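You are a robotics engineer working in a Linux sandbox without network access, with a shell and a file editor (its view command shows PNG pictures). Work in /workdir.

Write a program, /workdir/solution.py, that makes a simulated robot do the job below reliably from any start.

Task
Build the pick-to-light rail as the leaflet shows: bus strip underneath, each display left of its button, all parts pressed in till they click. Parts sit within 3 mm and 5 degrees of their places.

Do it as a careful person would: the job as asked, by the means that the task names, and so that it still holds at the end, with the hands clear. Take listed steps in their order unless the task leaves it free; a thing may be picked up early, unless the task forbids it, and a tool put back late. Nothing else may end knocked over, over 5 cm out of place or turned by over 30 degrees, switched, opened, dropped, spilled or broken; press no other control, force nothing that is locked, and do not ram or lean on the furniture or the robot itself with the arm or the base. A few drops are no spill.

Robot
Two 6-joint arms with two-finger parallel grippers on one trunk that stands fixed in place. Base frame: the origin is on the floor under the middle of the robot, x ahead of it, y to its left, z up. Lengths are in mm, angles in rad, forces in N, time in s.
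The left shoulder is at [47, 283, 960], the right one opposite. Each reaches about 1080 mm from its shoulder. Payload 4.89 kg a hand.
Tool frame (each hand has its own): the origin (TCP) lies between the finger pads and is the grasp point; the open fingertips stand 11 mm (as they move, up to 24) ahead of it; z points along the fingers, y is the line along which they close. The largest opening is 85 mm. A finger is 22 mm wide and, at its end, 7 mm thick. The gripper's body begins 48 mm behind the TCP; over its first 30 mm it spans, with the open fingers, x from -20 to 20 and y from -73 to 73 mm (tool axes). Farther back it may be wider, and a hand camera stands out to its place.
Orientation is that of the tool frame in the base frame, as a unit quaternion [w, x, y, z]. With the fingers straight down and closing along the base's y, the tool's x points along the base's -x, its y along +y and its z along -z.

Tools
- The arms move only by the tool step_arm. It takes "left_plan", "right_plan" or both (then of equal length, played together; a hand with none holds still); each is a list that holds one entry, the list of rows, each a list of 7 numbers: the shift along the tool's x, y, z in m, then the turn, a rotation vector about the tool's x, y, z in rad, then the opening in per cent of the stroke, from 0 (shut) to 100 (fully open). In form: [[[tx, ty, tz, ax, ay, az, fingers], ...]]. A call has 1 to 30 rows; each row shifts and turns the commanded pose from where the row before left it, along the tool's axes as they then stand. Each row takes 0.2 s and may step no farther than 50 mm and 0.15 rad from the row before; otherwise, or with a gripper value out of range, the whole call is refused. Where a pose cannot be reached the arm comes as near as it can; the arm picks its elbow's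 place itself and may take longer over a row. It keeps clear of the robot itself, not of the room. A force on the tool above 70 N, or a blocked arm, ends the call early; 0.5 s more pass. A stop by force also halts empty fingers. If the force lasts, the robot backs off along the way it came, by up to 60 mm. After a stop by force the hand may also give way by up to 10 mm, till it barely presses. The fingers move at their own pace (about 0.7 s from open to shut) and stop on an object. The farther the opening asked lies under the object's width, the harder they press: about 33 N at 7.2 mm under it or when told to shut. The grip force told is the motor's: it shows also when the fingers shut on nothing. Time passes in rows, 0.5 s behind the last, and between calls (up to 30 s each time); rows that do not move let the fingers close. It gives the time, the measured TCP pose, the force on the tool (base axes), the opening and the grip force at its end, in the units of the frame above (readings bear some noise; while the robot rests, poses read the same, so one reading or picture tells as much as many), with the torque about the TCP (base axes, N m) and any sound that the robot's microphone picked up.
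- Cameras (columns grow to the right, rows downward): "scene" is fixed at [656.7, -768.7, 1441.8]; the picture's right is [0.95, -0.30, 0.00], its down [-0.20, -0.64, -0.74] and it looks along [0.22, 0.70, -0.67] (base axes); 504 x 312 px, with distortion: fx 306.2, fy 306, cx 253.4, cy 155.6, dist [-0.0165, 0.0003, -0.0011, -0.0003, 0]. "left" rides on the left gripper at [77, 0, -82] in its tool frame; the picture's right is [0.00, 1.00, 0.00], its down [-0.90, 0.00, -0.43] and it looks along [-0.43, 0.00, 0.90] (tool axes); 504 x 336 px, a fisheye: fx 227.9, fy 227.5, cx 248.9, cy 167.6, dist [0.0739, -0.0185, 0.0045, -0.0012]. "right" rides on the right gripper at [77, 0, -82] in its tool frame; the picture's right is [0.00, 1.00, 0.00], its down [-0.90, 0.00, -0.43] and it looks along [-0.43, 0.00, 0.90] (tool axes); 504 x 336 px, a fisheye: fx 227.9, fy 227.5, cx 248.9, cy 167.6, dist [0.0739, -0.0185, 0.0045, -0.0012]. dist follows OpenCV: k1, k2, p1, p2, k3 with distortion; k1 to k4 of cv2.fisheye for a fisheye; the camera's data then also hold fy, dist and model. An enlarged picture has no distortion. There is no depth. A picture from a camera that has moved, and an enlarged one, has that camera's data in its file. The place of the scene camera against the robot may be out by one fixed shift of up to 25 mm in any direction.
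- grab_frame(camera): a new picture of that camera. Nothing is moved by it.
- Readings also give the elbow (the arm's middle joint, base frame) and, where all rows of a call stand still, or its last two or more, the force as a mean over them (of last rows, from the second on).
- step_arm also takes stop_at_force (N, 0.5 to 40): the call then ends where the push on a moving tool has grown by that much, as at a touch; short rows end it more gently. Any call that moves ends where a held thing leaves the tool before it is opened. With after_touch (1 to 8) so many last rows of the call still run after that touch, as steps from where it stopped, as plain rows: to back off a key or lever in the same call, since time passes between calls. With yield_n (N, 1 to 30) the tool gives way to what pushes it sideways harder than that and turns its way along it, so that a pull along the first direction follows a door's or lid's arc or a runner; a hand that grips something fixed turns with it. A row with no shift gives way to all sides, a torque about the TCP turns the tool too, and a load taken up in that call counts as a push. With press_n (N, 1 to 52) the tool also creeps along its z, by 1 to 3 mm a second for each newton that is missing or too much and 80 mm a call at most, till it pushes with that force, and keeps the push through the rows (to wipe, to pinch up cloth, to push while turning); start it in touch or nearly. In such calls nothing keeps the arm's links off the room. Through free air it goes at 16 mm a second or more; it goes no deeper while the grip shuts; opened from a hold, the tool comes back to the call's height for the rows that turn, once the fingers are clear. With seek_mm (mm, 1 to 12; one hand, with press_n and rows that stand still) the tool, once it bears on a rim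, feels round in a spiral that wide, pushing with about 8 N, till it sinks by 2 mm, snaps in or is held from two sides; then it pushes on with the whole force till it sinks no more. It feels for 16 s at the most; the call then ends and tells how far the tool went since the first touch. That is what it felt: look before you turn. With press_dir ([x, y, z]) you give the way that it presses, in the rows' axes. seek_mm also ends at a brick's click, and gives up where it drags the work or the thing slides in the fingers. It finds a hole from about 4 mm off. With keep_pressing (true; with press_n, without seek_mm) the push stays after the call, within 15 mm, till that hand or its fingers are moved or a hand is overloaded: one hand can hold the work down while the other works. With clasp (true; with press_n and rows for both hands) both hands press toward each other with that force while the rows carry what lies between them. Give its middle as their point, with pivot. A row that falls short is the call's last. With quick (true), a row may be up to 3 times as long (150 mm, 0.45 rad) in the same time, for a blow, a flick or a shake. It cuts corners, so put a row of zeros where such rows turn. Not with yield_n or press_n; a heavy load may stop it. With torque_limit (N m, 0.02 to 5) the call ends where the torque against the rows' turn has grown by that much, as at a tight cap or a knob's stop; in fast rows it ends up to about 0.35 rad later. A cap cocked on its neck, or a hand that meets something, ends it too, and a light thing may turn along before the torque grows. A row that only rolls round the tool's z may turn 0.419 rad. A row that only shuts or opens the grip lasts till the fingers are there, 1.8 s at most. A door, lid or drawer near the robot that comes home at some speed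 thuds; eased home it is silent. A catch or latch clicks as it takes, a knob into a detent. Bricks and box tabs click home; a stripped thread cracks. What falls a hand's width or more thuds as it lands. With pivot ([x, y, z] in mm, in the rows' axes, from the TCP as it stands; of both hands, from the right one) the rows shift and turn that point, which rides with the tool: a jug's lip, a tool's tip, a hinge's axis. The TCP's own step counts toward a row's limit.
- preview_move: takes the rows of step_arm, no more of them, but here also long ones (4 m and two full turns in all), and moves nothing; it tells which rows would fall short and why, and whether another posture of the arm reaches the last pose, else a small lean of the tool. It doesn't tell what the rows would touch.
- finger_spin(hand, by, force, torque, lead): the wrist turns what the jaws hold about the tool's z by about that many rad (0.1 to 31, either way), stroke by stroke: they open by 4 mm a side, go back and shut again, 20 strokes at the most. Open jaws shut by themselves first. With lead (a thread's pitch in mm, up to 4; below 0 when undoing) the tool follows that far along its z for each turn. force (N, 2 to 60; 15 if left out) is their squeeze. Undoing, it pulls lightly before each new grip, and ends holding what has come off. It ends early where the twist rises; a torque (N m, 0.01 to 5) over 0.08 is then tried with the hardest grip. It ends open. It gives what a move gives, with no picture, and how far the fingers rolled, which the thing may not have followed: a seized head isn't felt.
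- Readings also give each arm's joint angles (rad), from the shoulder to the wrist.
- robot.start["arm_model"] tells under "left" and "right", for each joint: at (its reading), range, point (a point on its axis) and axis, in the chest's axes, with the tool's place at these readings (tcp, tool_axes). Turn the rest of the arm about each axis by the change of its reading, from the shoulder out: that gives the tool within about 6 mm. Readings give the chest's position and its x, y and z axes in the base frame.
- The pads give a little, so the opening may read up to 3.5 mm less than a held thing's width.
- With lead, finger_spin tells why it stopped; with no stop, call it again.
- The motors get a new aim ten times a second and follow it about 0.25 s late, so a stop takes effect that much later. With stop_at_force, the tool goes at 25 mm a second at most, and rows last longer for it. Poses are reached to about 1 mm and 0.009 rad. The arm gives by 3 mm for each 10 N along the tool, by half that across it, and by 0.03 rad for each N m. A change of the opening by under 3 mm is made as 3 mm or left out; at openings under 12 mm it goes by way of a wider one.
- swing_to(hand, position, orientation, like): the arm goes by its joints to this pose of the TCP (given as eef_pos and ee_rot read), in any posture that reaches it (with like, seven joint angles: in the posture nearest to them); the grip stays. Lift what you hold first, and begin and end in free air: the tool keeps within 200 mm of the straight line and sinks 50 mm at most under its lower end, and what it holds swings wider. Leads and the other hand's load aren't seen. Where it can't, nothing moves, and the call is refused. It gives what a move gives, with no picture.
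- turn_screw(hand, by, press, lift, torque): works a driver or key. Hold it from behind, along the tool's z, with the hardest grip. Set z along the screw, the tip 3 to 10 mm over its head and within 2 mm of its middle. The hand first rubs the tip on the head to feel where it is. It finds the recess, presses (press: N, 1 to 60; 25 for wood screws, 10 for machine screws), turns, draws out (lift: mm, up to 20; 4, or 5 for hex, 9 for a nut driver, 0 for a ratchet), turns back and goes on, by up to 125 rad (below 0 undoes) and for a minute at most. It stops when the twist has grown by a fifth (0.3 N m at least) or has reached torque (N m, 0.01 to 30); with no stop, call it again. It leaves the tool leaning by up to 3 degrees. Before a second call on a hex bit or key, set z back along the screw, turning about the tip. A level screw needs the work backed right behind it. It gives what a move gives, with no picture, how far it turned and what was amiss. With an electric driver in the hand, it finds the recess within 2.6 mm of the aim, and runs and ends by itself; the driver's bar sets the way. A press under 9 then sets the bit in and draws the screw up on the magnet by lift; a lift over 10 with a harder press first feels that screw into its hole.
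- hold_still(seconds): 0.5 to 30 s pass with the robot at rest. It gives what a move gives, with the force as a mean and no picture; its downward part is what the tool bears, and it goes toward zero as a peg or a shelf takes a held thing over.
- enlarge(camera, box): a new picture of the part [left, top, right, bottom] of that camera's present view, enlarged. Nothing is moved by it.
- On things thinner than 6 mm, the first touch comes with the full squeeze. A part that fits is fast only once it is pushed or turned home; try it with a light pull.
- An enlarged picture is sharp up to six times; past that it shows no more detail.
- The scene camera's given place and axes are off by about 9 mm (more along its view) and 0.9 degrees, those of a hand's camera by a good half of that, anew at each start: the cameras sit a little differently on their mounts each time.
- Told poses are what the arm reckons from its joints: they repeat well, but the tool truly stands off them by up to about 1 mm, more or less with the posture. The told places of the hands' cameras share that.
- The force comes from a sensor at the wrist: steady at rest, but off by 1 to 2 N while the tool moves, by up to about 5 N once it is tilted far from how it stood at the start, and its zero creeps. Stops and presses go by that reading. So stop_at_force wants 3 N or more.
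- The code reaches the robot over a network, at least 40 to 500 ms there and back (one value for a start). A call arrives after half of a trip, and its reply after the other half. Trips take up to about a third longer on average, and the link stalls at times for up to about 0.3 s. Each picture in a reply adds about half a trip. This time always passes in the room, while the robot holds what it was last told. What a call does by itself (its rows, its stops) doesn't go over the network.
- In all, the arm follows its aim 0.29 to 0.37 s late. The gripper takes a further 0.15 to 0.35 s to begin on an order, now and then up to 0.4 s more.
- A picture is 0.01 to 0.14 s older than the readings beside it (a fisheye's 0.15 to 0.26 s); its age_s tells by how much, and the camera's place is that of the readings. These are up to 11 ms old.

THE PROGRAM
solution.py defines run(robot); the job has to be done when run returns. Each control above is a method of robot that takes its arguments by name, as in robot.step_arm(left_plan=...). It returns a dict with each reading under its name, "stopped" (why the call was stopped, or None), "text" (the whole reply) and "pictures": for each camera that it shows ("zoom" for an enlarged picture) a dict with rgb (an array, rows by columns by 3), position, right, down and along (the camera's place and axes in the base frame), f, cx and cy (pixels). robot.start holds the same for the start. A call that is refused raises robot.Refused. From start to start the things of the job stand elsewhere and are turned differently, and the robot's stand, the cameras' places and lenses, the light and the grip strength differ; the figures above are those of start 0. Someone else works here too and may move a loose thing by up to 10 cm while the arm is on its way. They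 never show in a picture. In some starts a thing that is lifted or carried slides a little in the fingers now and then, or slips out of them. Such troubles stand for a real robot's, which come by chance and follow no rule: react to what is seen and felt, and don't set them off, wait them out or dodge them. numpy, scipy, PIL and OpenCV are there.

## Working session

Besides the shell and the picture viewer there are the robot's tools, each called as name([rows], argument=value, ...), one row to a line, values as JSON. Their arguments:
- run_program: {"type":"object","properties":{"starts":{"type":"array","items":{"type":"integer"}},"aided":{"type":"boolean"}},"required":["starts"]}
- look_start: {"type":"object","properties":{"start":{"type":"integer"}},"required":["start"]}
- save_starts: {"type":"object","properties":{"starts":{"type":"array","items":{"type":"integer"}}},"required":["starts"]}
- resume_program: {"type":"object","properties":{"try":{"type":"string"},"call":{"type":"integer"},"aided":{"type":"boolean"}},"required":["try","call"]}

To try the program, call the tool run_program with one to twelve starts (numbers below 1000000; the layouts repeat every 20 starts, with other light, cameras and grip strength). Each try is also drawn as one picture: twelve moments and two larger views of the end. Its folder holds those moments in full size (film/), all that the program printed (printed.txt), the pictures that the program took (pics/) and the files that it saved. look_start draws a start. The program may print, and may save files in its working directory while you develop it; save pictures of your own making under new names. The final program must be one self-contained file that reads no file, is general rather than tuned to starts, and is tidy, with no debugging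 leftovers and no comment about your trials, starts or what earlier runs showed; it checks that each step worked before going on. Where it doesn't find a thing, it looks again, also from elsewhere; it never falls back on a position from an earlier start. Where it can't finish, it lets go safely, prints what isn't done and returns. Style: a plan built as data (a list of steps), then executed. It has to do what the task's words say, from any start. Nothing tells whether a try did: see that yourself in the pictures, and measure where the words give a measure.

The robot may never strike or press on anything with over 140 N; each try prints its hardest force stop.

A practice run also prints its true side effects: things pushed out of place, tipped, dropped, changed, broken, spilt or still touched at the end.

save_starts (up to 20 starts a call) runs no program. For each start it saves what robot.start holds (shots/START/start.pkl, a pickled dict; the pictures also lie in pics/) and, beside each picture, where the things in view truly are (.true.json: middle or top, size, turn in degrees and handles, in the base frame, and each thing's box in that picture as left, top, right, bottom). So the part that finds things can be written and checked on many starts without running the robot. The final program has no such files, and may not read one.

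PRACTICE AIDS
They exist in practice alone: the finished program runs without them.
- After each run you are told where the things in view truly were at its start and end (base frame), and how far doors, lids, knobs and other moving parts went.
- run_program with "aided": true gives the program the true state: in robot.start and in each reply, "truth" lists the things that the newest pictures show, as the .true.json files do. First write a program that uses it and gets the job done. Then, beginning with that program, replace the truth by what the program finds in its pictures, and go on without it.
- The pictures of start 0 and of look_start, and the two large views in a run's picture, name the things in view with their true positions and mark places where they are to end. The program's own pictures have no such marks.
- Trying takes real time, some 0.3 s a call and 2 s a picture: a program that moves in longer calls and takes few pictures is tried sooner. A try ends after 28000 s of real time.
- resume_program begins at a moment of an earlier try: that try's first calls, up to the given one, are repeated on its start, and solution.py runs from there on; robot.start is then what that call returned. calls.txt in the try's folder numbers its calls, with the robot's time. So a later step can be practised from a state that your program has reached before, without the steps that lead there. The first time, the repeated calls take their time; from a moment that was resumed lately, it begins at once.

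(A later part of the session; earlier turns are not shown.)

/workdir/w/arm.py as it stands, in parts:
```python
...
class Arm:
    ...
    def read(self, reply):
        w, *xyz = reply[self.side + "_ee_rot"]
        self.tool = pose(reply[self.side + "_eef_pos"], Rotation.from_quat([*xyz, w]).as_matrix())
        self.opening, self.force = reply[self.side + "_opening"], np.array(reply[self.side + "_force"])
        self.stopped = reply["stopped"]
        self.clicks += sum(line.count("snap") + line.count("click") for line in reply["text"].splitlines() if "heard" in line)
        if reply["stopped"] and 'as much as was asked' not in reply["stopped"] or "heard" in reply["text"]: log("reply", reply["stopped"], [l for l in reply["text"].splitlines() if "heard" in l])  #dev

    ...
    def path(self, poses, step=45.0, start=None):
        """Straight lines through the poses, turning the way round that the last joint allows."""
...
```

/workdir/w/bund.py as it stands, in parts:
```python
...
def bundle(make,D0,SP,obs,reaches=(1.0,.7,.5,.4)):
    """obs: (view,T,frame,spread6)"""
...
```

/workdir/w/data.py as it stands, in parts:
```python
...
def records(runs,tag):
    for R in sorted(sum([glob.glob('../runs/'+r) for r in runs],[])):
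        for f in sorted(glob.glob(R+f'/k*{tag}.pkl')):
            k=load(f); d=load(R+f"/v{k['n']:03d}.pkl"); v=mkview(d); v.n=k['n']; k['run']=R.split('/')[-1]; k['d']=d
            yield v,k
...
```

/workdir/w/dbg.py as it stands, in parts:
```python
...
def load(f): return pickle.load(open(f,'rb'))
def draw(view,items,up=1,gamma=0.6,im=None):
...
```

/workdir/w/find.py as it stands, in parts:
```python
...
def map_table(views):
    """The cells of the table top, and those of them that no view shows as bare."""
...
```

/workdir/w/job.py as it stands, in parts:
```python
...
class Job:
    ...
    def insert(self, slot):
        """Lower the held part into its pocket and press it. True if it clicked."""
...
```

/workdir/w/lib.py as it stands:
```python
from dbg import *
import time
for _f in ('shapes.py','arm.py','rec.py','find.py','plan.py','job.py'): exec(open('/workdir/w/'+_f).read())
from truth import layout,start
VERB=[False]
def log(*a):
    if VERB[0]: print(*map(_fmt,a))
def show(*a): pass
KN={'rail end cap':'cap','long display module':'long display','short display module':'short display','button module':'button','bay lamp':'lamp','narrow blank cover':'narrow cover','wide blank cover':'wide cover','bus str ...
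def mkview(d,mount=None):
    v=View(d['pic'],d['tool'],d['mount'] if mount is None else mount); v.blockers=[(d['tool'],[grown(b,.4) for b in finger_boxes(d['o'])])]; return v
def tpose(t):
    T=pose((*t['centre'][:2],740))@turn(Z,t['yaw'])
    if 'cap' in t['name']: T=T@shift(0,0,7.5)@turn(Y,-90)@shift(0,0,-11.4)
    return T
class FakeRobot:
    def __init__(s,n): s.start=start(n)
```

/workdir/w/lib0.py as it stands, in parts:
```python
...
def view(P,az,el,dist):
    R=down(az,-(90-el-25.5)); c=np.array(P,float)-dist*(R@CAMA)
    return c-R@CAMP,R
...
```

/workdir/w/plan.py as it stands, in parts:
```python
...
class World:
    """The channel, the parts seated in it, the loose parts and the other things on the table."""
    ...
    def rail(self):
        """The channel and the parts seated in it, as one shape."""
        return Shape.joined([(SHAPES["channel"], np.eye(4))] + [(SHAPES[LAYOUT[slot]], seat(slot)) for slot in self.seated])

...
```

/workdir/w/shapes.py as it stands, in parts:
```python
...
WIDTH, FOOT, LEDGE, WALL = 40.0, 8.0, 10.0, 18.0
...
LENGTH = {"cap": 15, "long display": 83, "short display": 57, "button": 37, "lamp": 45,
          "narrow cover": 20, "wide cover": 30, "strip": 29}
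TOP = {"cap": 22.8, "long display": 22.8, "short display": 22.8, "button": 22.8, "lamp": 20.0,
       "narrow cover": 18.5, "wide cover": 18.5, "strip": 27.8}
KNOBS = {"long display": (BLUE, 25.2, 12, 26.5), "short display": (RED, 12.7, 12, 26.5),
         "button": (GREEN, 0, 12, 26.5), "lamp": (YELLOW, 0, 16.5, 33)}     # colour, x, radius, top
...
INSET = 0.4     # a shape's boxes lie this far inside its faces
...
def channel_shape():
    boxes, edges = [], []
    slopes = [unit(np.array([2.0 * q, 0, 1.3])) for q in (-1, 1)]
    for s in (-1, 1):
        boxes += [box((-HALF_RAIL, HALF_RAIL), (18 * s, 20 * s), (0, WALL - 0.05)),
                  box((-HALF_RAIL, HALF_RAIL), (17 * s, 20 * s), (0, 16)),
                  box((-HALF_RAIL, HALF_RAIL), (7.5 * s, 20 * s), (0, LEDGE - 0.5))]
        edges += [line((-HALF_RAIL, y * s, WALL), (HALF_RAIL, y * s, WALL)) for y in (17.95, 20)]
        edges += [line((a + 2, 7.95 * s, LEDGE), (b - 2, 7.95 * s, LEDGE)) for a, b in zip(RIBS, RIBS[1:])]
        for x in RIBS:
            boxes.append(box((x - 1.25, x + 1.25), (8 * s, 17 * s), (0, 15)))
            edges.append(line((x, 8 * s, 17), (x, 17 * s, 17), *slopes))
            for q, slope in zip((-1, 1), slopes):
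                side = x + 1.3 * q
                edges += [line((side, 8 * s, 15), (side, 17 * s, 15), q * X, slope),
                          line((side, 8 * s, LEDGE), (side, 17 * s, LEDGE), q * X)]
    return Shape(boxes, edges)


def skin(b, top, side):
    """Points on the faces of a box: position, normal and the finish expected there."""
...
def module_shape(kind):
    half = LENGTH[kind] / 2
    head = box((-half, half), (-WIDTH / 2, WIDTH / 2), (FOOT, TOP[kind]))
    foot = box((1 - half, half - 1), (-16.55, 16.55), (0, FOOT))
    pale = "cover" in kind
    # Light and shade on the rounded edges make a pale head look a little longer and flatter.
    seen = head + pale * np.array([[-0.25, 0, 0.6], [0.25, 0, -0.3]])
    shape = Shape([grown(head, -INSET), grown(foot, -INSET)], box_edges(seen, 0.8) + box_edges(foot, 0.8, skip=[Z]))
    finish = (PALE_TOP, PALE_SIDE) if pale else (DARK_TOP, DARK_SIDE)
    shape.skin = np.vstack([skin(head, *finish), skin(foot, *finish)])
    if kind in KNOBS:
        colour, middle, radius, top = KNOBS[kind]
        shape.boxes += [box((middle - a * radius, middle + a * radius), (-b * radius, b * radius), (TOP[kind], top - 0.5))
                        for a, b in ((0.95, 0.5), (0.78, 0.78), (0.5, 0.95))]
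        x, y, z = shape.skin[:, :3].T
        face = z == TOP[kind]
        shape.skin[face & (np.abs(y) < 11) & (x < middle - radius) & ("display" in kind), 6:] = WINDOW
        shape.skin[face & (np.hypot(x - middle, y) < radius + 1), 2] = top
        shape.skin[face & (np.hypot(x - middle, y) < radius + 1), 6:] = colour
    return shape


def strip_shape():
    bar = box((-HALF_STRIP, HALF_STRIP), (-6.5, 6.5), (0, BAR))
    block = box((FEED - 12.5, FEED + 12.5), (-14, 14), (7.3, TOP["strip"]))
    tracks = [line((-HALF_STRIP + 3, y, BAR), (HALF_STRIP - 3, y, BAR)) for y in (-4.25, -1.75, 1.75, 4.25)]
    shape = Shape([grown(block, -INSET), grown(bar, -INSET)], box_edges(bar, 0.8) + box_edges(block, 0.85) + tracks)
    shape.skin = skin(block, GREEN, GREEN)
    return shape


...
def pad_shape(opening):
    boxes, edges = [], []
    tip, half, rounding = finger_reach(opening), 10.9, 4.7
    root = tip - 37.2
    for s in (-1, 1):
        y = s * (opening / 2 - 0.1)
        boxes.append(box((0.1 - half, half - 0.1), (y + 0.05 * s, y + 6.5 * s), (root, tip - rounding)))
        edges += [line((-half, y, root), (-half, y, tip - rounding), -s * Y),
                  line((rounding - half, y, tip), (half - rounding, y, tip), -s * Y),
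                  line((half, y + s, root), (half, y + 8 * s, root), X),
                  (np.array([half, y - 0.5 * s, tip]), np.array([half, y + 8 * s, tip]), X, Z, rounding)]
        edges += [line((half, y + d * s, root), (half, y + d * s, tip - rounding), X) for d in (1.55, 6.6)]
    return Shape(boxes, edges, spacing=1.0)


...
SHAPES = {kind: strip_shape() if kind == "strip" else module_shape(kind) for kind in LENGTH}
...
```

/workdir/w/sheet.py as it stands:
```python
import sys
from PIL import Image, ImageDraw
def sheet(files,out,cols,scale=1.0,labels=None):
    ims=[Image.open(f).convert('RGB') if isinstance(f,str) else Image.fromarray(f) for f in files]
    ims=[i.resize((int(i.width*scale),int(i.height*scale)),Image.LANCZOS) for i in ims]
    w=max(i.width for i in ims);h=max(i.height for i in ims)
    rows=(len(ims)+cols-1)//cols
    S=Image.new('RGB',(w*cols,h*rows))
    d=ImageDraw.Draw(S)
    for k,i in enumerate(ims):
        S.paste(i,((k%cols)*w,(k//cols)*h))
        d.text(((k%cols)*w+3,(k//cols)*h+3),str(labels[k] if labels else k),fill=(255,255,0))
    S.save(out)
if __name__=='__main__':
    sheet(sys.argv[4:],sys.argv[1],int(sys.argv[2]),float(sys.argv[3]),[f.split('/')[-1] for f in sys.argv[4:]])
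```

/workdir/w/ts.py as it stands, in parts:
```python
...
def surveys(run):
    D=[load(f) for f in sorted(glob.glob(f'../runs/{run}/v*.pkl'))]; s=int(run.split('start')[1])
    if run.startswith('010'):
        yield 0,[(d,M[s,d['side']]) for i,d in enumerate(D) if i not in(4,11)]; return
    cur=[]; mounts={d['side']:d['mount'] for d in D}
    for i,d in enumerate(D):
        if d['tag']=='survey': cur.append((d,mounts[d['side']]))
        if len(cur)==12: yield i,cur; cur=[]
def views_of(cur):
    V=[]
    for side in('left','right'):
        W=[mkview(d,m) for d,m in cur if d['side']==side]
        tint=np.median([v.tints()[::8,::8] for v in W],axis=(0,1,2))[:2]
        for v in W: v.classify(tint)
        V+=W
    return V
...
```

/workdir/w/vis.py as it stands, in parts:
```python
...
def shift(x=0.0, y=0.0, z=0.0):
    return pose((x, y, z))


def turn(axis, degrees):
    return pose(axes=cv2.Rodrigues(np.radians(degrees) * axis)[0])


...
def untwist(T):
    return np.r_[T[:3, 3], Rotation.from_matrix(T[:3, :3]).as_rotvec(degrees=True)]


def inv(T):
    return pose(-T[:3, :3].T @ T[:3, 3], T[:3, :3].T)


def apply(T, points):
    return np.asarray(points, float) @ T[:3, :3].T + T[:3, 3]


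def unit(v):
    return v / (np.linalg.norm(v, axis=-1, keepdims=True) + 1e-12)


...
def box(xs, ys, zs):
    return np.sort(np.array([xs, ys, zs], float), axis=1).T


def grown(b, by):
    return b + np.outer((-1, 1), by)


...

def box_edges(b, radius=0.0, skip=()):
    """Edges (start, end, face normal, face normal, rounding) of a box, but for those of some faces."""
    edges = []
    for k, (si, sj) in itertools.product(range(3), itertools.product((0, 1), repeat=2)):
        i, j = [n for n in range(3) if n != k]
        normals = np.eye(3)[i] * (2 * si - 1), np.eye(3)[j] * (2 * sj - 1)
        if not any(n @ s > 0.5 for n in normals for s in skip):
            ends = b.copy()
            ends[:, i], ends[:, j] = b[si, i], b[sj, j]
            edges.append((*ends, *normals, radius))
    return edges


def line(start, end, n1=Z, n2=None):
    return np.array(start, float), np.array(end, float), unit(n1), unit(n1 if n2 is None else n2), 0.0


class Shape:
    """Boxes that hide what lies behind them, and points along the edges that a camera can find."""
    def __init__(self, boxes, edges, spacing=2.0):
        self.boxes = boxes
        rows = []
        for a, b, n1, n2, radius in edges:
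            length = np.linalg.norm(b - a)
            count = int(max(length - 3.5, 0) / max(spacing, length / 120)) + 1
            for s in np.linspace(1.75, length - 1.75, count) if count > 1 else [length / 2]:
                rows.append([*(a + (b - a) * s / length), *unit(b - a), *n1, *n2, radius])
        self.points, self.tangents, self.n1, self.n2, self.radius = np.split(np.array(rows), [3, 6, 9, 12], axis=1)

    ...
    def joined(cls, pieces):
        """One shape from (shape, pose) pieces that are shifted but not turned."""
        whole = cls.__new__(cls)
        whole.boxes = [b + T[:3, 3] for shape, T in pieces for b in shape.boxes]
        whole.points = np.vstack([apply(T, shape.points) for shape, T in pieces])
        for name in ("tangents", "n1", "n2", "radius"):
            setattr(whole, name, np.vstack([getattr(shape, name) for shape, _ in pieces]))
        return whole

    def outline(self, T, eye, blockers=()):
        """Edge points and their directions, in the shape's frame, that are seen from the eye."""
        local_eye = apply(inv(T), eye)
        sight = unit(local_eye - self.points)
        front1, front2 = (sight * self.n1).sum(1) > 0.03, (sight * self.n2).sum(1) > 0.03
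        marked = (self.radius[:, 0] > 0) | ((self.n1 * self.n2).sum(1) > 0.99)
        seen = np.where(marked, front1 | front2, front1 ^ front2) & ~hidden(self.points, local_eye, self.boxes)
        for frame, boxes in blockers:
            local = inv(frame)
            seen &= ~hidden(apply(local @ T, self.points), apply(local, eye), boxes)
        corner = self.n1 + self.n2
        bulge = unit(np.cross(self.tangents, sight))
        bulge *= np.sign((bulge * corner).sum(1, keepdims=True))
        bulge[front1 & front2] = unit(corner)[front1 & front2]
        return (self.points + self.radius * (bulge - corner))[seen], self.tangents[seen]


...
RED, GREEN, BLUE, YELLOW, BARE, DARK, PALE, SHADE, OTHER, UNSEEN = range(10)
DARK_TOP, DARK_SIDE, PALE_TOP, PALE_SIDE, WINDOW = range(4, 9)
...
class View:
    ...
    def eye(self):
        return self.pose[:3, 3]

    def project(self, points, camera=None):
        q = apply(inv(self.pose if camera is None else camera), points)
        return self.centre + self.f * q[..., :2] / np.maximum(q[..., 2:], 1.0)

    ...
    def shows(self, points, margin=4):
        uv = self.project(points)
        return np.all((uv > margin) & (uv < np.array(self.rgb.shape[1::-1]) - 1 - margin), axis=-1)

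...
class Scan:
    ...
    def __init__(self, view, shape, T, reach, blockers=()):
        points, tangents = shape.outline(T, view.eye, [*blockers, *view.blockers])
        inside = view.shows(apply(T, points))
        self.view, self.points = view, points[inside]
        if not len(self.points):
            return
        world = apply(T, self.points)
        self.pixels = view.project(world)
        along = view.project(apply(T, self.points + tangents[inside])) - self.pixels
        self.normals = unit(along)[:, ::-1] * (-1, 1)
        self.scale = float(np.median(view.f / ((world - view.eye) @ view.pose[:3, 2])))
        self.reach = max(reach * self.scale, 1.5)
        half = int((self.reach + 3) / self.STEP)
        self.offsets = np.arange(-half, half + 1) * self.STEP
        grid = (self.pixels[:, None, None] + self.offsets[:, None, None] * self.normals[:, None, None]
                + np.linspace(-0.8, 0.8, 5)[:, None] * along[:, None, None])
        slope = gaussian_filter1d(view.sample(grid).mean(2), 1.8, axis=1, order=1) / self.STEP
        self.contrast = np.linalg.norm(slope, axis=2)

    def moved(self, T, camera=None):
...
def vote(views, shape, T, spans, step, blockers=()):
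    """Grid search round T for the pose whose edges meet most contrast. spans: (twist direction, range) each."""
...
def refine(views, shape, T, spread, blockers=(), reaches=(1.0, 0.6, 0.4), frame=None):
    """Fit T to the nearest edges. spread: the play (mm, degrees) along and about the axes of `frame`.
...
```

View /workdir/w/x.png

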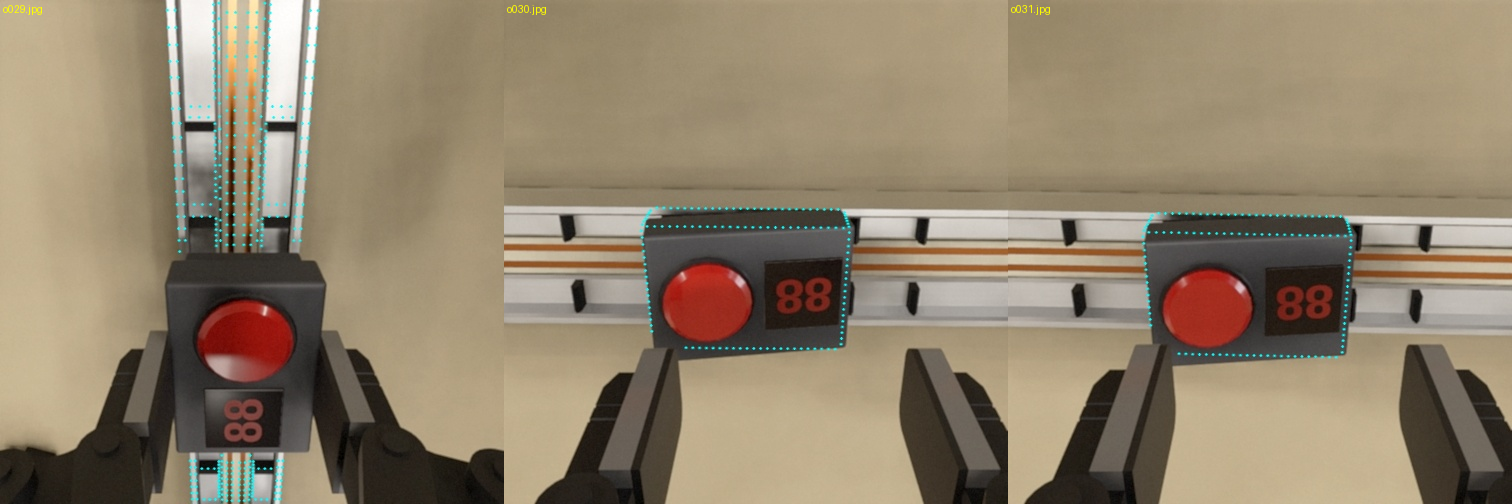

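```bash
cd /workdir && cat w/ts.py w/data.py w/th.py; cd runs/018_start9; python - <<'E'
import sys,os; os.chdir('/workdir/w'); sys.path.insert(0,'.')
from ts import *
i,cur=next(surveys('018_start12')); V=views_of(cur)
top,taken=map_table(V)
im=np.dstack([taken*255,top*100,top*0]).astype(np.uint8)[::-1,::-1]
im=cv2.resize(im,None,fx=1.4,fy=1.4,interpolation=cv2.INTER_NEAREST)
d=[load(f'../runs/018_start9/v0{n}.pkl') for n in (87,88,89)]
import lib
row=[]
for n in (87,88,89):
    k=load(f'../runs/018_start9/k0{n}rail.pkl'); v=mkview(load(f'../runs/018_start9/v0{n}.pkl')); 
    w=World([]); w.seated=k['kind']; a=np.ascontiguousarray(v.rgb.astype(np.uint8))
    P=w.rail().outline(k['T'],v.eye,k['blockers'])[0]
    for u,vv in v.project(apply(k['T'],P)):
        if abs(u)<5000 and abs(vv)<5000: cv2.circle(a,(int(u*16),int(vv*16)),12,(0,255,255),-1,cv2.LINE_AA,4)
    row.append(a)
row=np.hstack(row); 
out=np.zeros((504+im.shape[0],row.shape[1],3),np.uint8); out[:504]=row; out[504:,:im.shape[1]]=im
v=[v for v in V if v.shows([797,127,745],60)][0]; out[504:,-420:]=cv2.resize(v.rgb.astype(np.uint8),(420,420))
cv2.imwrite('x.png',out[...,::-1])
E
```

```text
from lib import *
import sys
M=load('mounts.pkl')
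def surveys(run):
    D=[load(f) for f in sorted(glob.glob(f'../runs/{run}/v*.pkl'))]; s=int(run.split('start')[1])
    if run.startswith('010'):
        yield 0,[(d,M[s,d['side']]) for i,d in enumerate(D) if i not in(4,11)]; return
    cur=[]; mounts={d['side']:d['mount'] for d in D}
    for i,d in enumerate(D):
        if d['tag']=='survey': cur.append((d,mounts[d['side']]))
        if len(cur)==12: yield i,cur; cur=[]
def views_of(cur):
    V=[]
    for side in('left','right'):
        W=[mkview(d,m) for d,m in cur if d['side']==side]
        tint=np.median([v.tints()[::8,::8] for v in W],axis=(0,1,2))[:2]
        for v in W: v.classify(tint)
        V+=W
    return V
if __name__=='__main__':
  import lib
  for run in sys.argv[1:]:
    s=int(run.split('start')[1]); i,cur=next(surveys(run)); V=views_of(cur); w=World([]); got=[]
    lib.log=lambda *a: got.append(a); t0=time.time(); w.update(V)
    L=layout(s%20); out=[]
    for _,kind,q,T,fr in [g for g in got if g[0]=='found']:
        c=apply(T,body_points(kind)).mean(0); t=min(L,key=lambda t:np.linalg.norm(t['centre'][:2]-c[:2]))
        ok=KN[t['name']]==kind and np.linalg.norm(t['centre'][:2]-c[:2])<6 and abs(T[2,2]-(kind!='cap'))<.1
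        if not ok or q<.45 or fr<.9: out.append(f"{'' if ok else 'FALSE '}{kind} {q:.2f}/{fr:.2f}"+('' if ok else f' {c[:2].round()}'))
    print(run,len(w.loose),[round(g[2],2) for g in got if g[0]!='found'],out,round(time.time()-t0),flush=True)
from lib import *
def records(runs,tag):
    for R in sorted(sum([glob.glob('../runs/'+r) for r in runs],[])):
        for f in sorted(glob.glob(R+f'/k*{tag}.pkl')):
            k=load(f); d=load(R+f"/v{k['n']:03d}.pkl"); v=mkview(d); v.n=k['n']; k['run']=R.split('/')[-1]; k['d']=d
            yield v,k
_t={}
def tint(run,side):
    if (run,side) not in _t:
        D=[load(f'../runs/{run}/v{i:03d}.pkl') for i in range(14)]
        _t[run,side]=np.median([mkview(d).tints()[::8,::8] for d in D if d['side']==side and d['tag']!='calibrate'],axis=(0,1,2))[:2]
    return _t[run,side]
from data import *
import sys
rng=np.random.default_rng(0); ims=[];lab=[]
for v,k in records(sys.argv[1:],'hand'):
    S=SHAPES[k['kind']]; v.classify(tint(k['run'],k['d']['side'])); E=k['T0']
    pads=pose(apply(E,S.boxes[0].mean(0)),v.tool[:3,:3]); rel=lambda A,B:untwist(inv(pads)@A@inv(B)@pads)
    T,sh=fit_held(v,S,E); d=rel(T,E); errs=[]
    for it in range(2):
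        g=v.tool[:3,:3].T@-Z if it else Z
        sl=np.r_[g*rng.uniform(2,7),0,rng.normal()*2.5,0]
        T2,s2=fit_held(v,S,pads@inv(twist(sl))@inv(pads)@T); errs.append(rel(T2,T)[[0,2,4]])
    bad=np.abs(np.array(errs)/[1,2,3]).max()>1
    if sh<.72 or np.abs(d).max()>1.5 or bad:
        print(k['run'],k['n'],k['kind'],round(sh,2),d,*errs,'BAD'*int(bad),'pitch',round(np.degrees(np.arcsin((v.tool[:3,:3].T@E[:3,2])[0]))))
        if np.abs(d).max()>1.5: ims.append(draw(v,[(S,T)])); lab.append(k['run']+' '+str(k['n']))
if ims: sheet(ims,f'h{sys.argv[1][-1]}.png',4,labels=lab)
```

View /workdir/w/x.png

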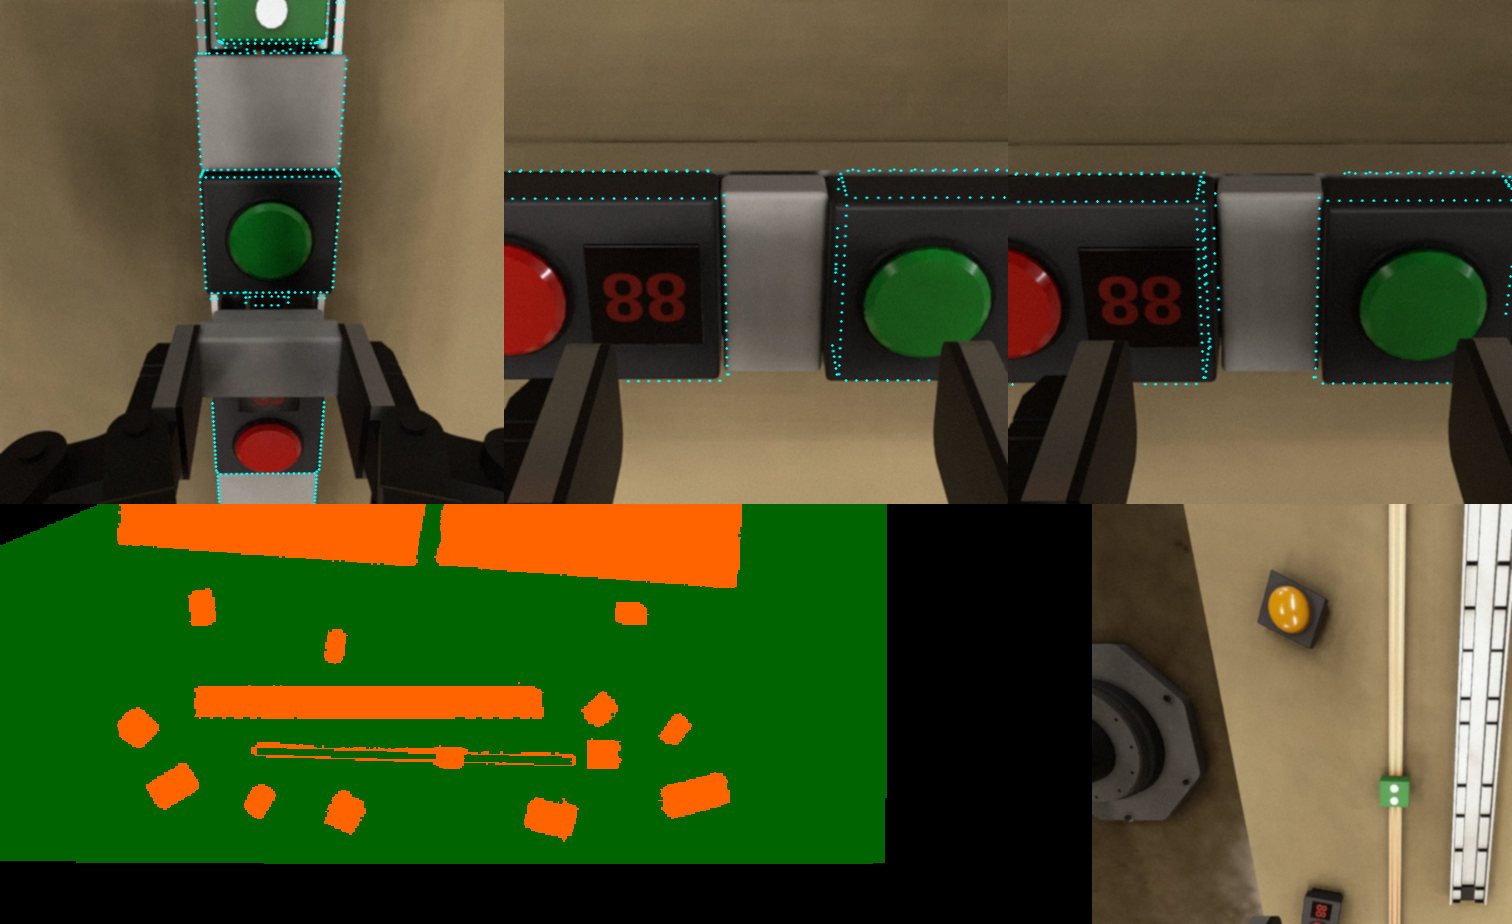

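```bash
cd /workdir/w
cat dbg.py bund.py; python - <<'E'
from data import *
for v,k in records(['018_start1'],'rail'):
    print([t for t in (k['d']['truth'] or []) if 'channel' in t['name']]); break
E
grep -h ' rail ' ../runs/01[78]*/log.txt | python -c "
import sys,re,numpy as np
A=np.array([[float(x) for x in re.findall(r'-?\d+\.\d+',l)[1:]] for l in sys.stdin]); print(len(A))
print('share',np.percentile(A[:,0],[0,1,5,25,50,75])); 
for k in (1,2,3,6): print(k,np.percentile(np.abs(A[:,k]),[50,75,90,95,99,100]).round(2))"
```

```text
import numpy as np, cv2, pickle, glob
from sheet import sheet
np.set_printoptions(precision=2,suppress=True,linewidth=200)
def load(f): return pickle.load(open(f,'rb'))
def draw(view,items,up=1,gamma=0.6,im=None):
    if im is None:
        im=np.ascontiguousarray((255*(view.rgb/255.)**gamma).astype(np.uint8)); im=cv2.resize(im,None,fx=up,fy=up,interpolation=cv2.INTER_CUBIC)
    for k,it in enumerate(items):
        shape,T=it[:2]; P=shape.outline(T,view.eye,[*(it[2] if len(it)>2 else ()),*view.blockers])[0]
        for u,v in (view.project(P@T[:3,:3].T+T[:3,3])+.5)*up-.5:
            if abs(u)<5000 and abs(v)<5000: cv2.circle(im,(int(u*16),int(v*16)),12,[(0,255,255),(255,0,255),(0,255,0)][k%3],-1,cv2.LINE_AA,4)
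    return im

from vis import *
M0=pose((77,0,-82),Rotation.from_matrix(np.array([[0,-.9026,-.4305],[1,0,0],[0,-.4305,.9026]])).as_matrix())
def oldview(d,fix=np.zeros(6)):
    return View(d['pic'],pose(d['p'],camera_pose(d['pic'])[:3,:3]@M0[:3,:3].T),M0@twist(fix))
from lib import *
from scipy.spatial import cKDTree
def fixed(edges,ref):
    P=[];R=[]
    for (a,b,_,_,r),(a0,b0,*_) in zip(edges,ref):
        L=np.linalg.norm(b0-a0); n=int(max(L-3.5,0)/max(2,L/120))+1
        s=np.linspace(1.75,L-1.75,n) if n>1 else np.array([L/2]); P.append(a+(b-a)*s[:,None]/L); R+=[r]*n
    return np.concatenate(P),np.array(R)[:,None]
def bundle(make,D0,SP,obs,reaches=(1.0,.7,.5,.4)):
    """obs: (view,T,frame,spread6)"""
    keys=list(D0); n=len(keys); base=np.array([D0[k] for k in keys],float)
    x=np.zeros(n+6*len(obs)); spread=np.maximum(np.r_[[SP.get(k,1) for k in keys],np.concatenate([o[3] for o in obs])],1e-3)
    plc=lambda x,j:obs[j][2]@twist(x[n+6*j:][:6])@inv(obs[j][2])@obs[j][1]
    for reach in reaches:
        B,E=make(dict(zip(keys,base+x[:n]))); S=Shape(B,E); tree=cKDTree(S.points); sc=[]
        for j,o in enumerate(obs):
            s=Scan(o[0],S,plc(x,j),reach).pick(); s.idx=tree.query(s.points)[1]; s.off=(s.points-S.points[s.idx])/np.maximum(S.radius[s.idx],1e-6); sc.append(s)
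        cache={};c2={}
        def err(x,parts=False):
            k=x[:n].tobytes()
            if k not in cache: cache[k]=fixed(make(dict(zip(keys,base+x[:n])))[1],E)
            P,R=cache[k]; out=[]
            for j,s in enumerate(sc):
                kk=(k,j,x[n+6*j:][:6].tobytes())
                if kk not in c2:
                    s.points=P[s.idx]+s.off*R[s.idx]; c2[kk]=s.errors(plc(x,j))
                out.append(c2[kk])
            return out if parts else np.concatenate(out)
        x=solve(err,spread,x)
        print(round(float(np.median(abs(err(x)))),3),{k:round(float(v),2) for k,v in zip(keys,base+x[:n])})
    return Shape(*make(dict(zip(keys,base+x[:n])))),[plc(x,j) for j in range(len(obs))],x[n:].reshape(-1,6)
[{'name': 'light rail channel', 'centre': [795.0, -44.0, 749.0], 'size': [491.0, 40.0, 18.0], 'yaw': -86.0, 'tilt': 0, 'foot_top_z': [740.0, 758.0]}]
306
share [0.35   0.5215 0.6125 0.78   0.86   0.92  ]
1 [0.32 0.68 1.29 1.74 3.64 4.64]
2 [0.48 0.93 1.52 1.8  2.91 5.05]
3 [0.35 0.71 1.12 1.28 1.59 1.93]
6 [0.06 0.12 0.19 0.3  0.47 0.61]
```

```bash
cd /workdir/w && cat > t4.py <<'E'
from data import *
from bund import bundle
import sys
def knob(x,r,z0,z1,rr=0.0):
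    E=[]
    for a in np.radians(np.arange(0,360,15)):
        n=np.array([np.cos(a),np.sin(a),0]); t=np.cross(Z,n); c=np.array([x,0,0])+r*n
        E.append((c+z1*Z-t,c+z1*Z+t,n,Z,rr)); E.append(line(c+z0*Z-t,c+z0*Z+t,n))
    return E
for kind in ('button','short display','long display'):
    half=LENGTH[kind]/2
    def make(d):
        head = box((-half, half), (-20,20), (FOOT, TOP[kind])); foot = box((1 - half, half - 1), (-16.55, 16.55), (0, FOOT))
        return SHAPES[kind].boxes[:2], box_edges(head, 0.8) + box_edges(foot, 0.8, skip=[Z])+knob(d['x'],d['r'],d['z0'],d['z1'])
    obs=[]
    for tag in ('pick','hand','seat'):
        L=[(v,k) for v,k in records(['018_start[458]','018_start1[57]'],tag) if k['kind']==kind][:5]
        for v,k in L:
            v.blockers=k['blockers']; obs.append((v,k['T'],k['T'],np.array([1,1,1,.5,.5,.5])))
    S,Ts,_=bundle(make,dict(x=KNOBS[kind][1],r=11.5,z0=24,z1=26.5),{},obs,reaches=(1.5,1,.6,.4))
    if kind=='short display': 
        ims=[]
        for j in (0,5,10):
            im=draw(obs[j][0],[(S,Ts[j])],up=2); c=(obs[j][0].project(apply(Ts[j],(12,0,25)))*2).astype(int); c=np.clip(c,200,800); ims.append(im[c[1]-200:c[1]+200,c[0]-200:c[0]+200])
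        cv2.imwrite('x.png',np.hstack(ims)[...,::-1])
E
python t4.py
```

```text
0.154 {'x': -0.1, 'r': 11.81, 'z0': 24.39, 'z1': 25.91}
0.15 {'x': -0.07, 'r': 11.95, 'z0': 24.68, 'z1': 25.56}
0.137 {'x': -0.07, 'r': 12.02, 'z0': 25.01, 'z1': 25.41}
0.127 {'x': -0.06, 'r': 12.04, 'z0': 25.15, 'z1': 25.35}
0.146 {'x': 12.62, 'r': 11.96, 'z0': 24.86, 'z1': 25.41}
0.139 {'x': 12.59, 'r': 12.04, 'z0': 25.19, 'z1': 25.33}
0.128 {'x': 12.59, 'r': 12.04, 'z0': 25.24, 'z1': 25.32}
0.123 {'x': 12.59, 'r': 12.05, 'z0': 25.23, 'z1': 25.31}
0.148 {'x': 24.86, 'r': 11.87, 'z0': 25.19, 'z1': 25.82}
0.14 {'x': 24.81, 'r': 11.97, 'z0': 25.45, 'z1': 25.75}
0.132 {'x': 24.81, 'r': 11.98, 'z0': 25.46, 'z1': 25.74}
0.126 {'x': 24.81, 'r': 11.98, 'z0': 25.47, 'z1': 25.73}
```

View /workdir/w/x.png

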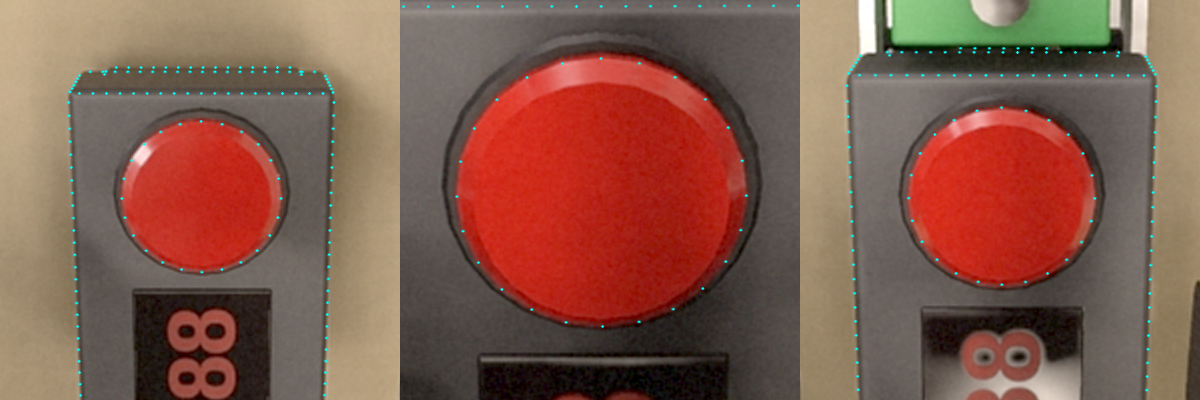

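```bash
cd /workdir/w && mkdir -p old && cp vis.py shapes.py arm.py find.py plan.py job.py old/ && cat > tr.py <<'E'
from data import *
import sys
rng=np.random.default_rng(0); out={}
for v,k in records(sys.argv[2:],'rail'):
    w=World([]); w.seated=list(k['kind']); v.blockers=k['blockers']; tag=k['d']['tag']
    if tag!='insert': continue
    rail=w.rail(); mid=apply(inv(k['T']),v.tool[:3,3])[0]; R=[]
    for it in range(3):
        T0=k['T0']@shift(*(rng.uniform(-2.5,2.5,2)*(it>0)))
        if 'fit_rail' in globals(): T,share=fit_rail([v],rail,T0,mid)
        else:
            T=vote([v],rail,T0,[(np.eye(6)[0],5),(np.eye(6)[1],5)],0.4); T,share=refine([v],rail,T,[2,2,1,.3,.2,.5],frame=T@shift(mid,0,WALL))
        R.append([*untwist(inv(k['T0']@shift(mid,0,WALL))@T@shift(mid,0,WALL))[:3],share])
    tr=[t for t in k['d']['truth'] or [] if 'channel' in t['name']]
    out[k['run'],k['n']]=np.array(R),len(w.seated)
pickle.dump(out,open(sys.argv[1],'wb'))
A=np.array([r for r,_ in out.values()]); print(len(A),'share',np.percentile(A[:,:,3],[0,1,5,50]).round(2),'|dx|',np.percentile(abs(A[:,0,0]),[50,90,99,100]).round(2))
for key,(r,n) in out.items():
    if np.ptp(r[:,:2],axis=0).max()>.4 or abs(r[0,0])>1.8: print(key,n,r[:,0],r[:,1],r[:,3])
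E
python tr.py r_old.pkl '017*' '018*' > r_old.txt &
sleep 20
python - <<'E'
s=open('vis.py').read()
s=s.replace('''def box_edges(b, radius=0.0, skip=()):
    """Edges (start, end, face normal, face normal, rounding) of a box, but for those of some faces."""''','''def box_edges(b, radius=0.0, skip=()):
    """Edges (start, end, face normal, face normal, rounding, dark inside) of a box, but for those of some faces."""''')
s=s.replace("edges.append((*ends, *normals, radius))","edges.append((*ends, *normals, radius, False))")
s=s.replace('''def line(start, end, n1=Z, n2=None):
    return np.array(start, float), np.array(end, float), unit(n1), unit(n1 if n2 is None else n2), 0.0
''','''def line(start, end, n1=Z, n2=None, radius=0.0, dark=False):
    return np.array(start, float), np.array(end, float), unit(n1), unit(n1 if n2 is None else n2), radius, dark


def circle(middle, radius):
    spokes = [turn(Z, angle)[:3, :3] for angle in range(0, 360, 12)]
    return [line(middle + R @ (radius, -1, 0), middle + R @ (radius, 1, 0)) for R in spokes]
''')
s=s.replace("for a, b, n1, n2, radius in edges:","for a, b, n1, n2, radius, dark in edges:")
s=s.replace("*n1, *n2, radius])","*n1, *n2, radius, dark])")
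s=s.replace("self.n2, self.radius = np.split(np.array(rows), [3, 6, 9, 12], axis=1)","self.n2, self.radius, self.dark = np.split(np.array(rows), [3, 6, 9, 12, 13], axis=1)")
s=s.replace('("tangents", "n1", "n2", "radius")','("tangents", "n1", "n2", "radius", "dark")')
s=s.replace('''"""Edge points and their directions, in the shape's frame, that are seen from the eye."""''','''"""Edge points that are seen from the eye, their directions and their darker sides, in the shape's frame."""''')
s=s.replace("(bulge - corner))[seen], self.tangents[seen]","(bulge - corner))[seen], self.tangents[seen], (-corner * self.dark)[seen]")
s=s.replace("points, tangents = shape.outline(","points, tangents, darker = shape.outline(")
s=s.replace('''        self.contrast = np.linalg.norm(slope, axis=2)
''','''        side = ((view.project(apply(T, self.points + darker[inside])) - self.pixels) * self.normals).sum(1, keepdims=True)
        self.contrast = np.linalg.norm(slope, axis=2) * (side * slope.sum(2) < 1e-6)
''')
open('vis.py','w').write(s)
s=open('shapes.py').read()
s=s.replace("(x, 17 * s, 17), *slopes))","(x, 17 * s, 17), *slopes, dark=True))")
s=s.replace("(side, 17 * s, 15), q * X, slope),","(side, 17 * s, 15), q * X, slope, dark=True),")
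s=s.replace("(side, 17 * s, LEDGE), q * X)]","(side, 17 * s, LEDGE), q * X, dark=True)]")
s=s.replace("(np.array([half, y - 0.5 * s, tip]), np.array([half, y + 8 * s, tip]), X, Z, rounding)]","line((half, y - 0.5 * s, tip), (half, y + 8 * s, tip), X, Z, rounding)]")
s=s.replace('''KNOBS = {"long display": (BLUE, 25.2, 12, 26.5), "short display": (RED, 12.7, 12, 26.5),''','''KNOBS = {"long display": (BLUE, 24.9, 12, 26.5), "short display": (RED, 12.65, 12, 26.5),''')
old=s[s.index("    shape = Shape([grown(head, -INSET), grown(foot"):s.index("def strip_shape")]
new='''    boxes, edges = [grown(head, -INSET), grown(foot, -INSET)], box_edges(seen, 0.8) + box_edges(foot, 0.8, skip=[Z])
    finish = (PALE_TOP, PALE_SIDE) if pale else (DARK_TOP, DARK_SIDE)
    faces = np.vstack([skin(head, *finish), skin(foot, *finish)])
    if kind in KNOBS:
        colour, middle, radius, top = KNOBS[kind]
        boxes += [box((middle - a * radius, middle + a * radius), (-b * radius, b * radius), (TOP[kind], top - drop))
                  for a, b, drop in ((0.95, 0.5, 1.2), (0.78, 0.78, 1.2), (0.5, 0.95, 1.2), (0.4, 0.4, 0))]
        edges += circle((middle, 0, top - 1.1), radius) if kind != "lamp" else []
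        x, y, z = faces[:, :3].T
        knob = (z == TOP[kind]) & (np.hypot(x - middle, y) < radius + 1)
        faces[(z == TOP[kind]) & (np.abs(y) < 11) & (x < middle - radius) & ("display" in kind), 6:] = WINDOW
        faces[knob, 2], faces[knob, 6:] = top, colour
    shape = Shape(boxes, edges)
    shape.skin = faces
    return shape


'''
s=s.replace(old,new)
open('shapes.py','w').write(s)
E
python tr.py r_new.pkl '017*' '018*'; wait; echo OLD; cat r_old.txt
```

```text
143 share [0.59 0.62 0.7  0.86] |dx| [0.49 1.46 2.13 4.45]
('017_start0', 116) 9 [-2.01 -2.02 -2.02] [0.84 0.84 0.84] [0.85 0.85 0.85]
('017_start11', 42) 6 [ 0.25 -0.25 -0.25] [-0.46 -0.46 -0.46] [0.8  0.75 0.75]
('017_start11', 75) 12 [-1.87 -1.8  -1.8 ] [0.06 0.06 0.06] [0.71 0.72 0.72]
('017_start2', 16) 0 [1.97 1.97 1.97] [-0.2 -0.2 -0.2] [0.98 0.98 0.98]
('017_start2', 88) 10 [1.53 1.52 2.3 ] [0.24 0.24 0.25] [0.88 0.88 0.72]
('017_start7', 20) 1 [-0.06  1.63  2.41] [-0.68 -0.65 -0.65] [0.75 0.7  0.71]
('017_start7', 28) 3 [-0.06 -0.06  2.02] [0.51 0.51 0.52] [0.88 0.88 0.81]
('018_start1', 29) 3 [ 0.36 -2.33  0.35] [-0.39 -0.38 -0.39] [0.84 0.75 0.84]
('018_start1', 36) 4 [-0.13 -0.13 -2.21] [-0.47 -0.47 -0.47] [0.77 0.77 0.79]
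('018_start1', 52) 7 [-4.45 -0.68 -4.45] [0.24 0.23 0.24] [0.98 0.78 0.98]
('018_start17', 30) 3 [-0.75 -0.75  0.59] [0.02 0.02 0.03] [0.92 0.92 0.86]
('018_start4', 74) 12 [-1.26 -1.26 -0.67] [-0.8  -0.8  -0.79] [0.81 0.81 0.72]
('018_start5', 54) 8 [0.4  0.57 2.02] [0.22 0.23 0.22] [0.75 0.8  0.63]
('018_start5', 73) 12 [-1.8  -1.81 -1.83] [-0.8 -0.8 -0.8] [0.68 0.69 0.68]
('018_start5', 75) 12 [-1.99 -1.98 -1.98] [0.15 0.15 0.15] [0.76 0.76 0.76]
('018_start8', 73) 10 [ 0.78  0.77 -0.62] [0.12 0.1  0.03] [0.8  0.81 0.61]
('018_start8', 82) 12 [-2.22 -2.21 -2.22] [-1.82 -1.82 -1.82] [0.83 0.84 0.84]
('018_start9', 45) 3 [ 0.1   0.66 -2.18] [1.57 1.56 1.56] [0.84 0.76 0.74]
('018_start9', 57) 6 [ 0.64 -0.18 -0.16] [1.67 1.71 1.71] [0.69 0.87 0.86]
OLD
143 share [0.59 0.61 0.72 0.86] |dx| [0.48 1.47 3.78 4.63]
('017_start0', 112) 8 [1.98 1.98 1.99] [-0.78 -0.78 -0.77] [0.86 0.86 0.86]
('017_start0', 116) 9 [-2.06 -2.06 -2.06] [0.83 0.83 0.83] [0.88 0.88 0.88]
('017_start11', 42) 6 [-0.26 -0.26  0.26] [-0.46 -0.46 -0.46] [0.75 0.75 0.8 ]
('017_start11', 60) 9 [-0.49 -0.59 -0.59] [2.36 1.14 1.14] [0.7  0.87 0.87]
('017_start11', 75) 12 [-1.82 -1.82 -1.83] [0.06 0.06 0.06] [0.72 0.72 0.72]
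('017_start2', 16) 0 [1.97 1.97 1.97] [-0.2 -0.2 -0.2] [0.98 0.98 0.98]
('017_start2', 49) 5 [-0.25 -0.25  0.43] [-0.63 -0.63 -0.63] [0.9  0.9  0.93]
('017_start2', 88) 10 [2.31 2.31 2.31] [0.25 0.25 0.25] [0.82 0.82 0.82]
('017_start7', 20) 1 [-0.06  6.57  1.61] [-0.68 -0.66 -0.65] [0.75 0.73 0.7 ]
('017_start7', 28) 3 [-0.06 -0.06  2.06] [0.51 0.51 0.52] [0.88 0.88 0.82]
('018_start1', 29) 3 [ 4.63 -2.29  0.35] [-0.38 -0.38 -0.39] [0.77 0.75 0.84]
('018_start1', 36) 4 [-0.44 -0.43 -6.36] [-0.46 -0.47 -0.48] [0.8  0.8  0.83]
('018_start1', 52) 7 [-4.46 -0.67 -4.46] [0.23 0.23 0.23] [0.97 0.86 0.97]
('018_start15', 48) 7 [ 0.39 -5.23  0.39] [0.16 0.14 0.16] [0.96 0.73 0.96]
('018_start17', 30) 3 [-0.75 -0.75  0.61] [0.02 0.02 0.03] [0.92 0.92 0.86]
('018_start17', 34) 4 [1.38 1.38 0.87] [-0.6  -0.6  -0.59] [0.9  0.9  0.87]
('018_start4', 74) 12 [-0.53 -1.32 -0.51] [-0.8  -0.8  -0.79] [0.76 0.8  0.76]
('018_start5', 28) 3 [ 0.24  0.24 -2.65] [-0.45 -0.45 -0.48] [0.77 0.77 0.69]
('018_start5', 54) 8 [0.29 0.29 1.77] [0.22 0.23 0.18] [0.82 0.82 0.6 ]
('018_start5', 73) 12 [-0.47 -1.8  -1.83] [-0.81 -0.79 -0.8 ] [0.68 0.73 0.72]
('018_start5', 75) 12 [-1.96 -1.96 -1.96] [0.15 0.15 0.15] [0.75 0.75 0.75]
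('018_start8', 53) 6 [-0.89  0.27  0.28] [0.07 0.08 0.03] [0.6  0.71 0.7 ]
('018_start8', 65) 8 [0.63 0.21 0.7 ] [-1.66 -1.66 -1.67] [0.73 0.8  0.81]
('018_start8', 69) 9 [-2.85 -2.84 -2.82] [-0.04 -0.04 -0.03] [0.59 0.59 0.59]
('018_start8', 82) 12 [-2.26 -2.25 -2.26] [-1.83 -1.83 -1.83] [0.84 0.83 0.83]
('018_start9', 45) 3 [ 0.1   0.66 -6.63] [1.57 1.56 1.56] [0.84 0.76 0.74]
('018_start9', 49) 4 [0.87 1.75 0.9 ] [-0.   -0.04 -0.03] [0.8  0.68 0.81]
('018_start9', 87) 12 [ 0.12 -1.98  0.12] [-0.14 -0.13 -0.14] [0.75 0.62 0.75]
```

```bash
cd /workdir/w && cat > t5.py <<'E'
from data import *
R=load('r_new.pkl'); ims=[]
for run,n in (('018_start1',52),('018_start9',45),('017_start7',20),('018_start1',36),('017_start7',28),('017_start2',88)):
    k=load(f'../runs/{run}/k{n:03d}rail.pkl'); v=mkview(load(f'../runs/{run}/v{n:03d}.pkl')); v.blockers=k['blockers']
    w=World([]); w.seated=list(k['kind']); r=R[run,n][0]; T=k['T']; d=untwist(inv(k['T0'])@T)
    T=T@shift(r[0,0]-d[0]); im=draw(v,[(w.rail(),T)],gamma=.8); ims.append(im[:,100:400])
cv2.imwrite('x.png',np.hstack(ims)[...,::-1])
E
python t5.py
```

```text
(no output)
```

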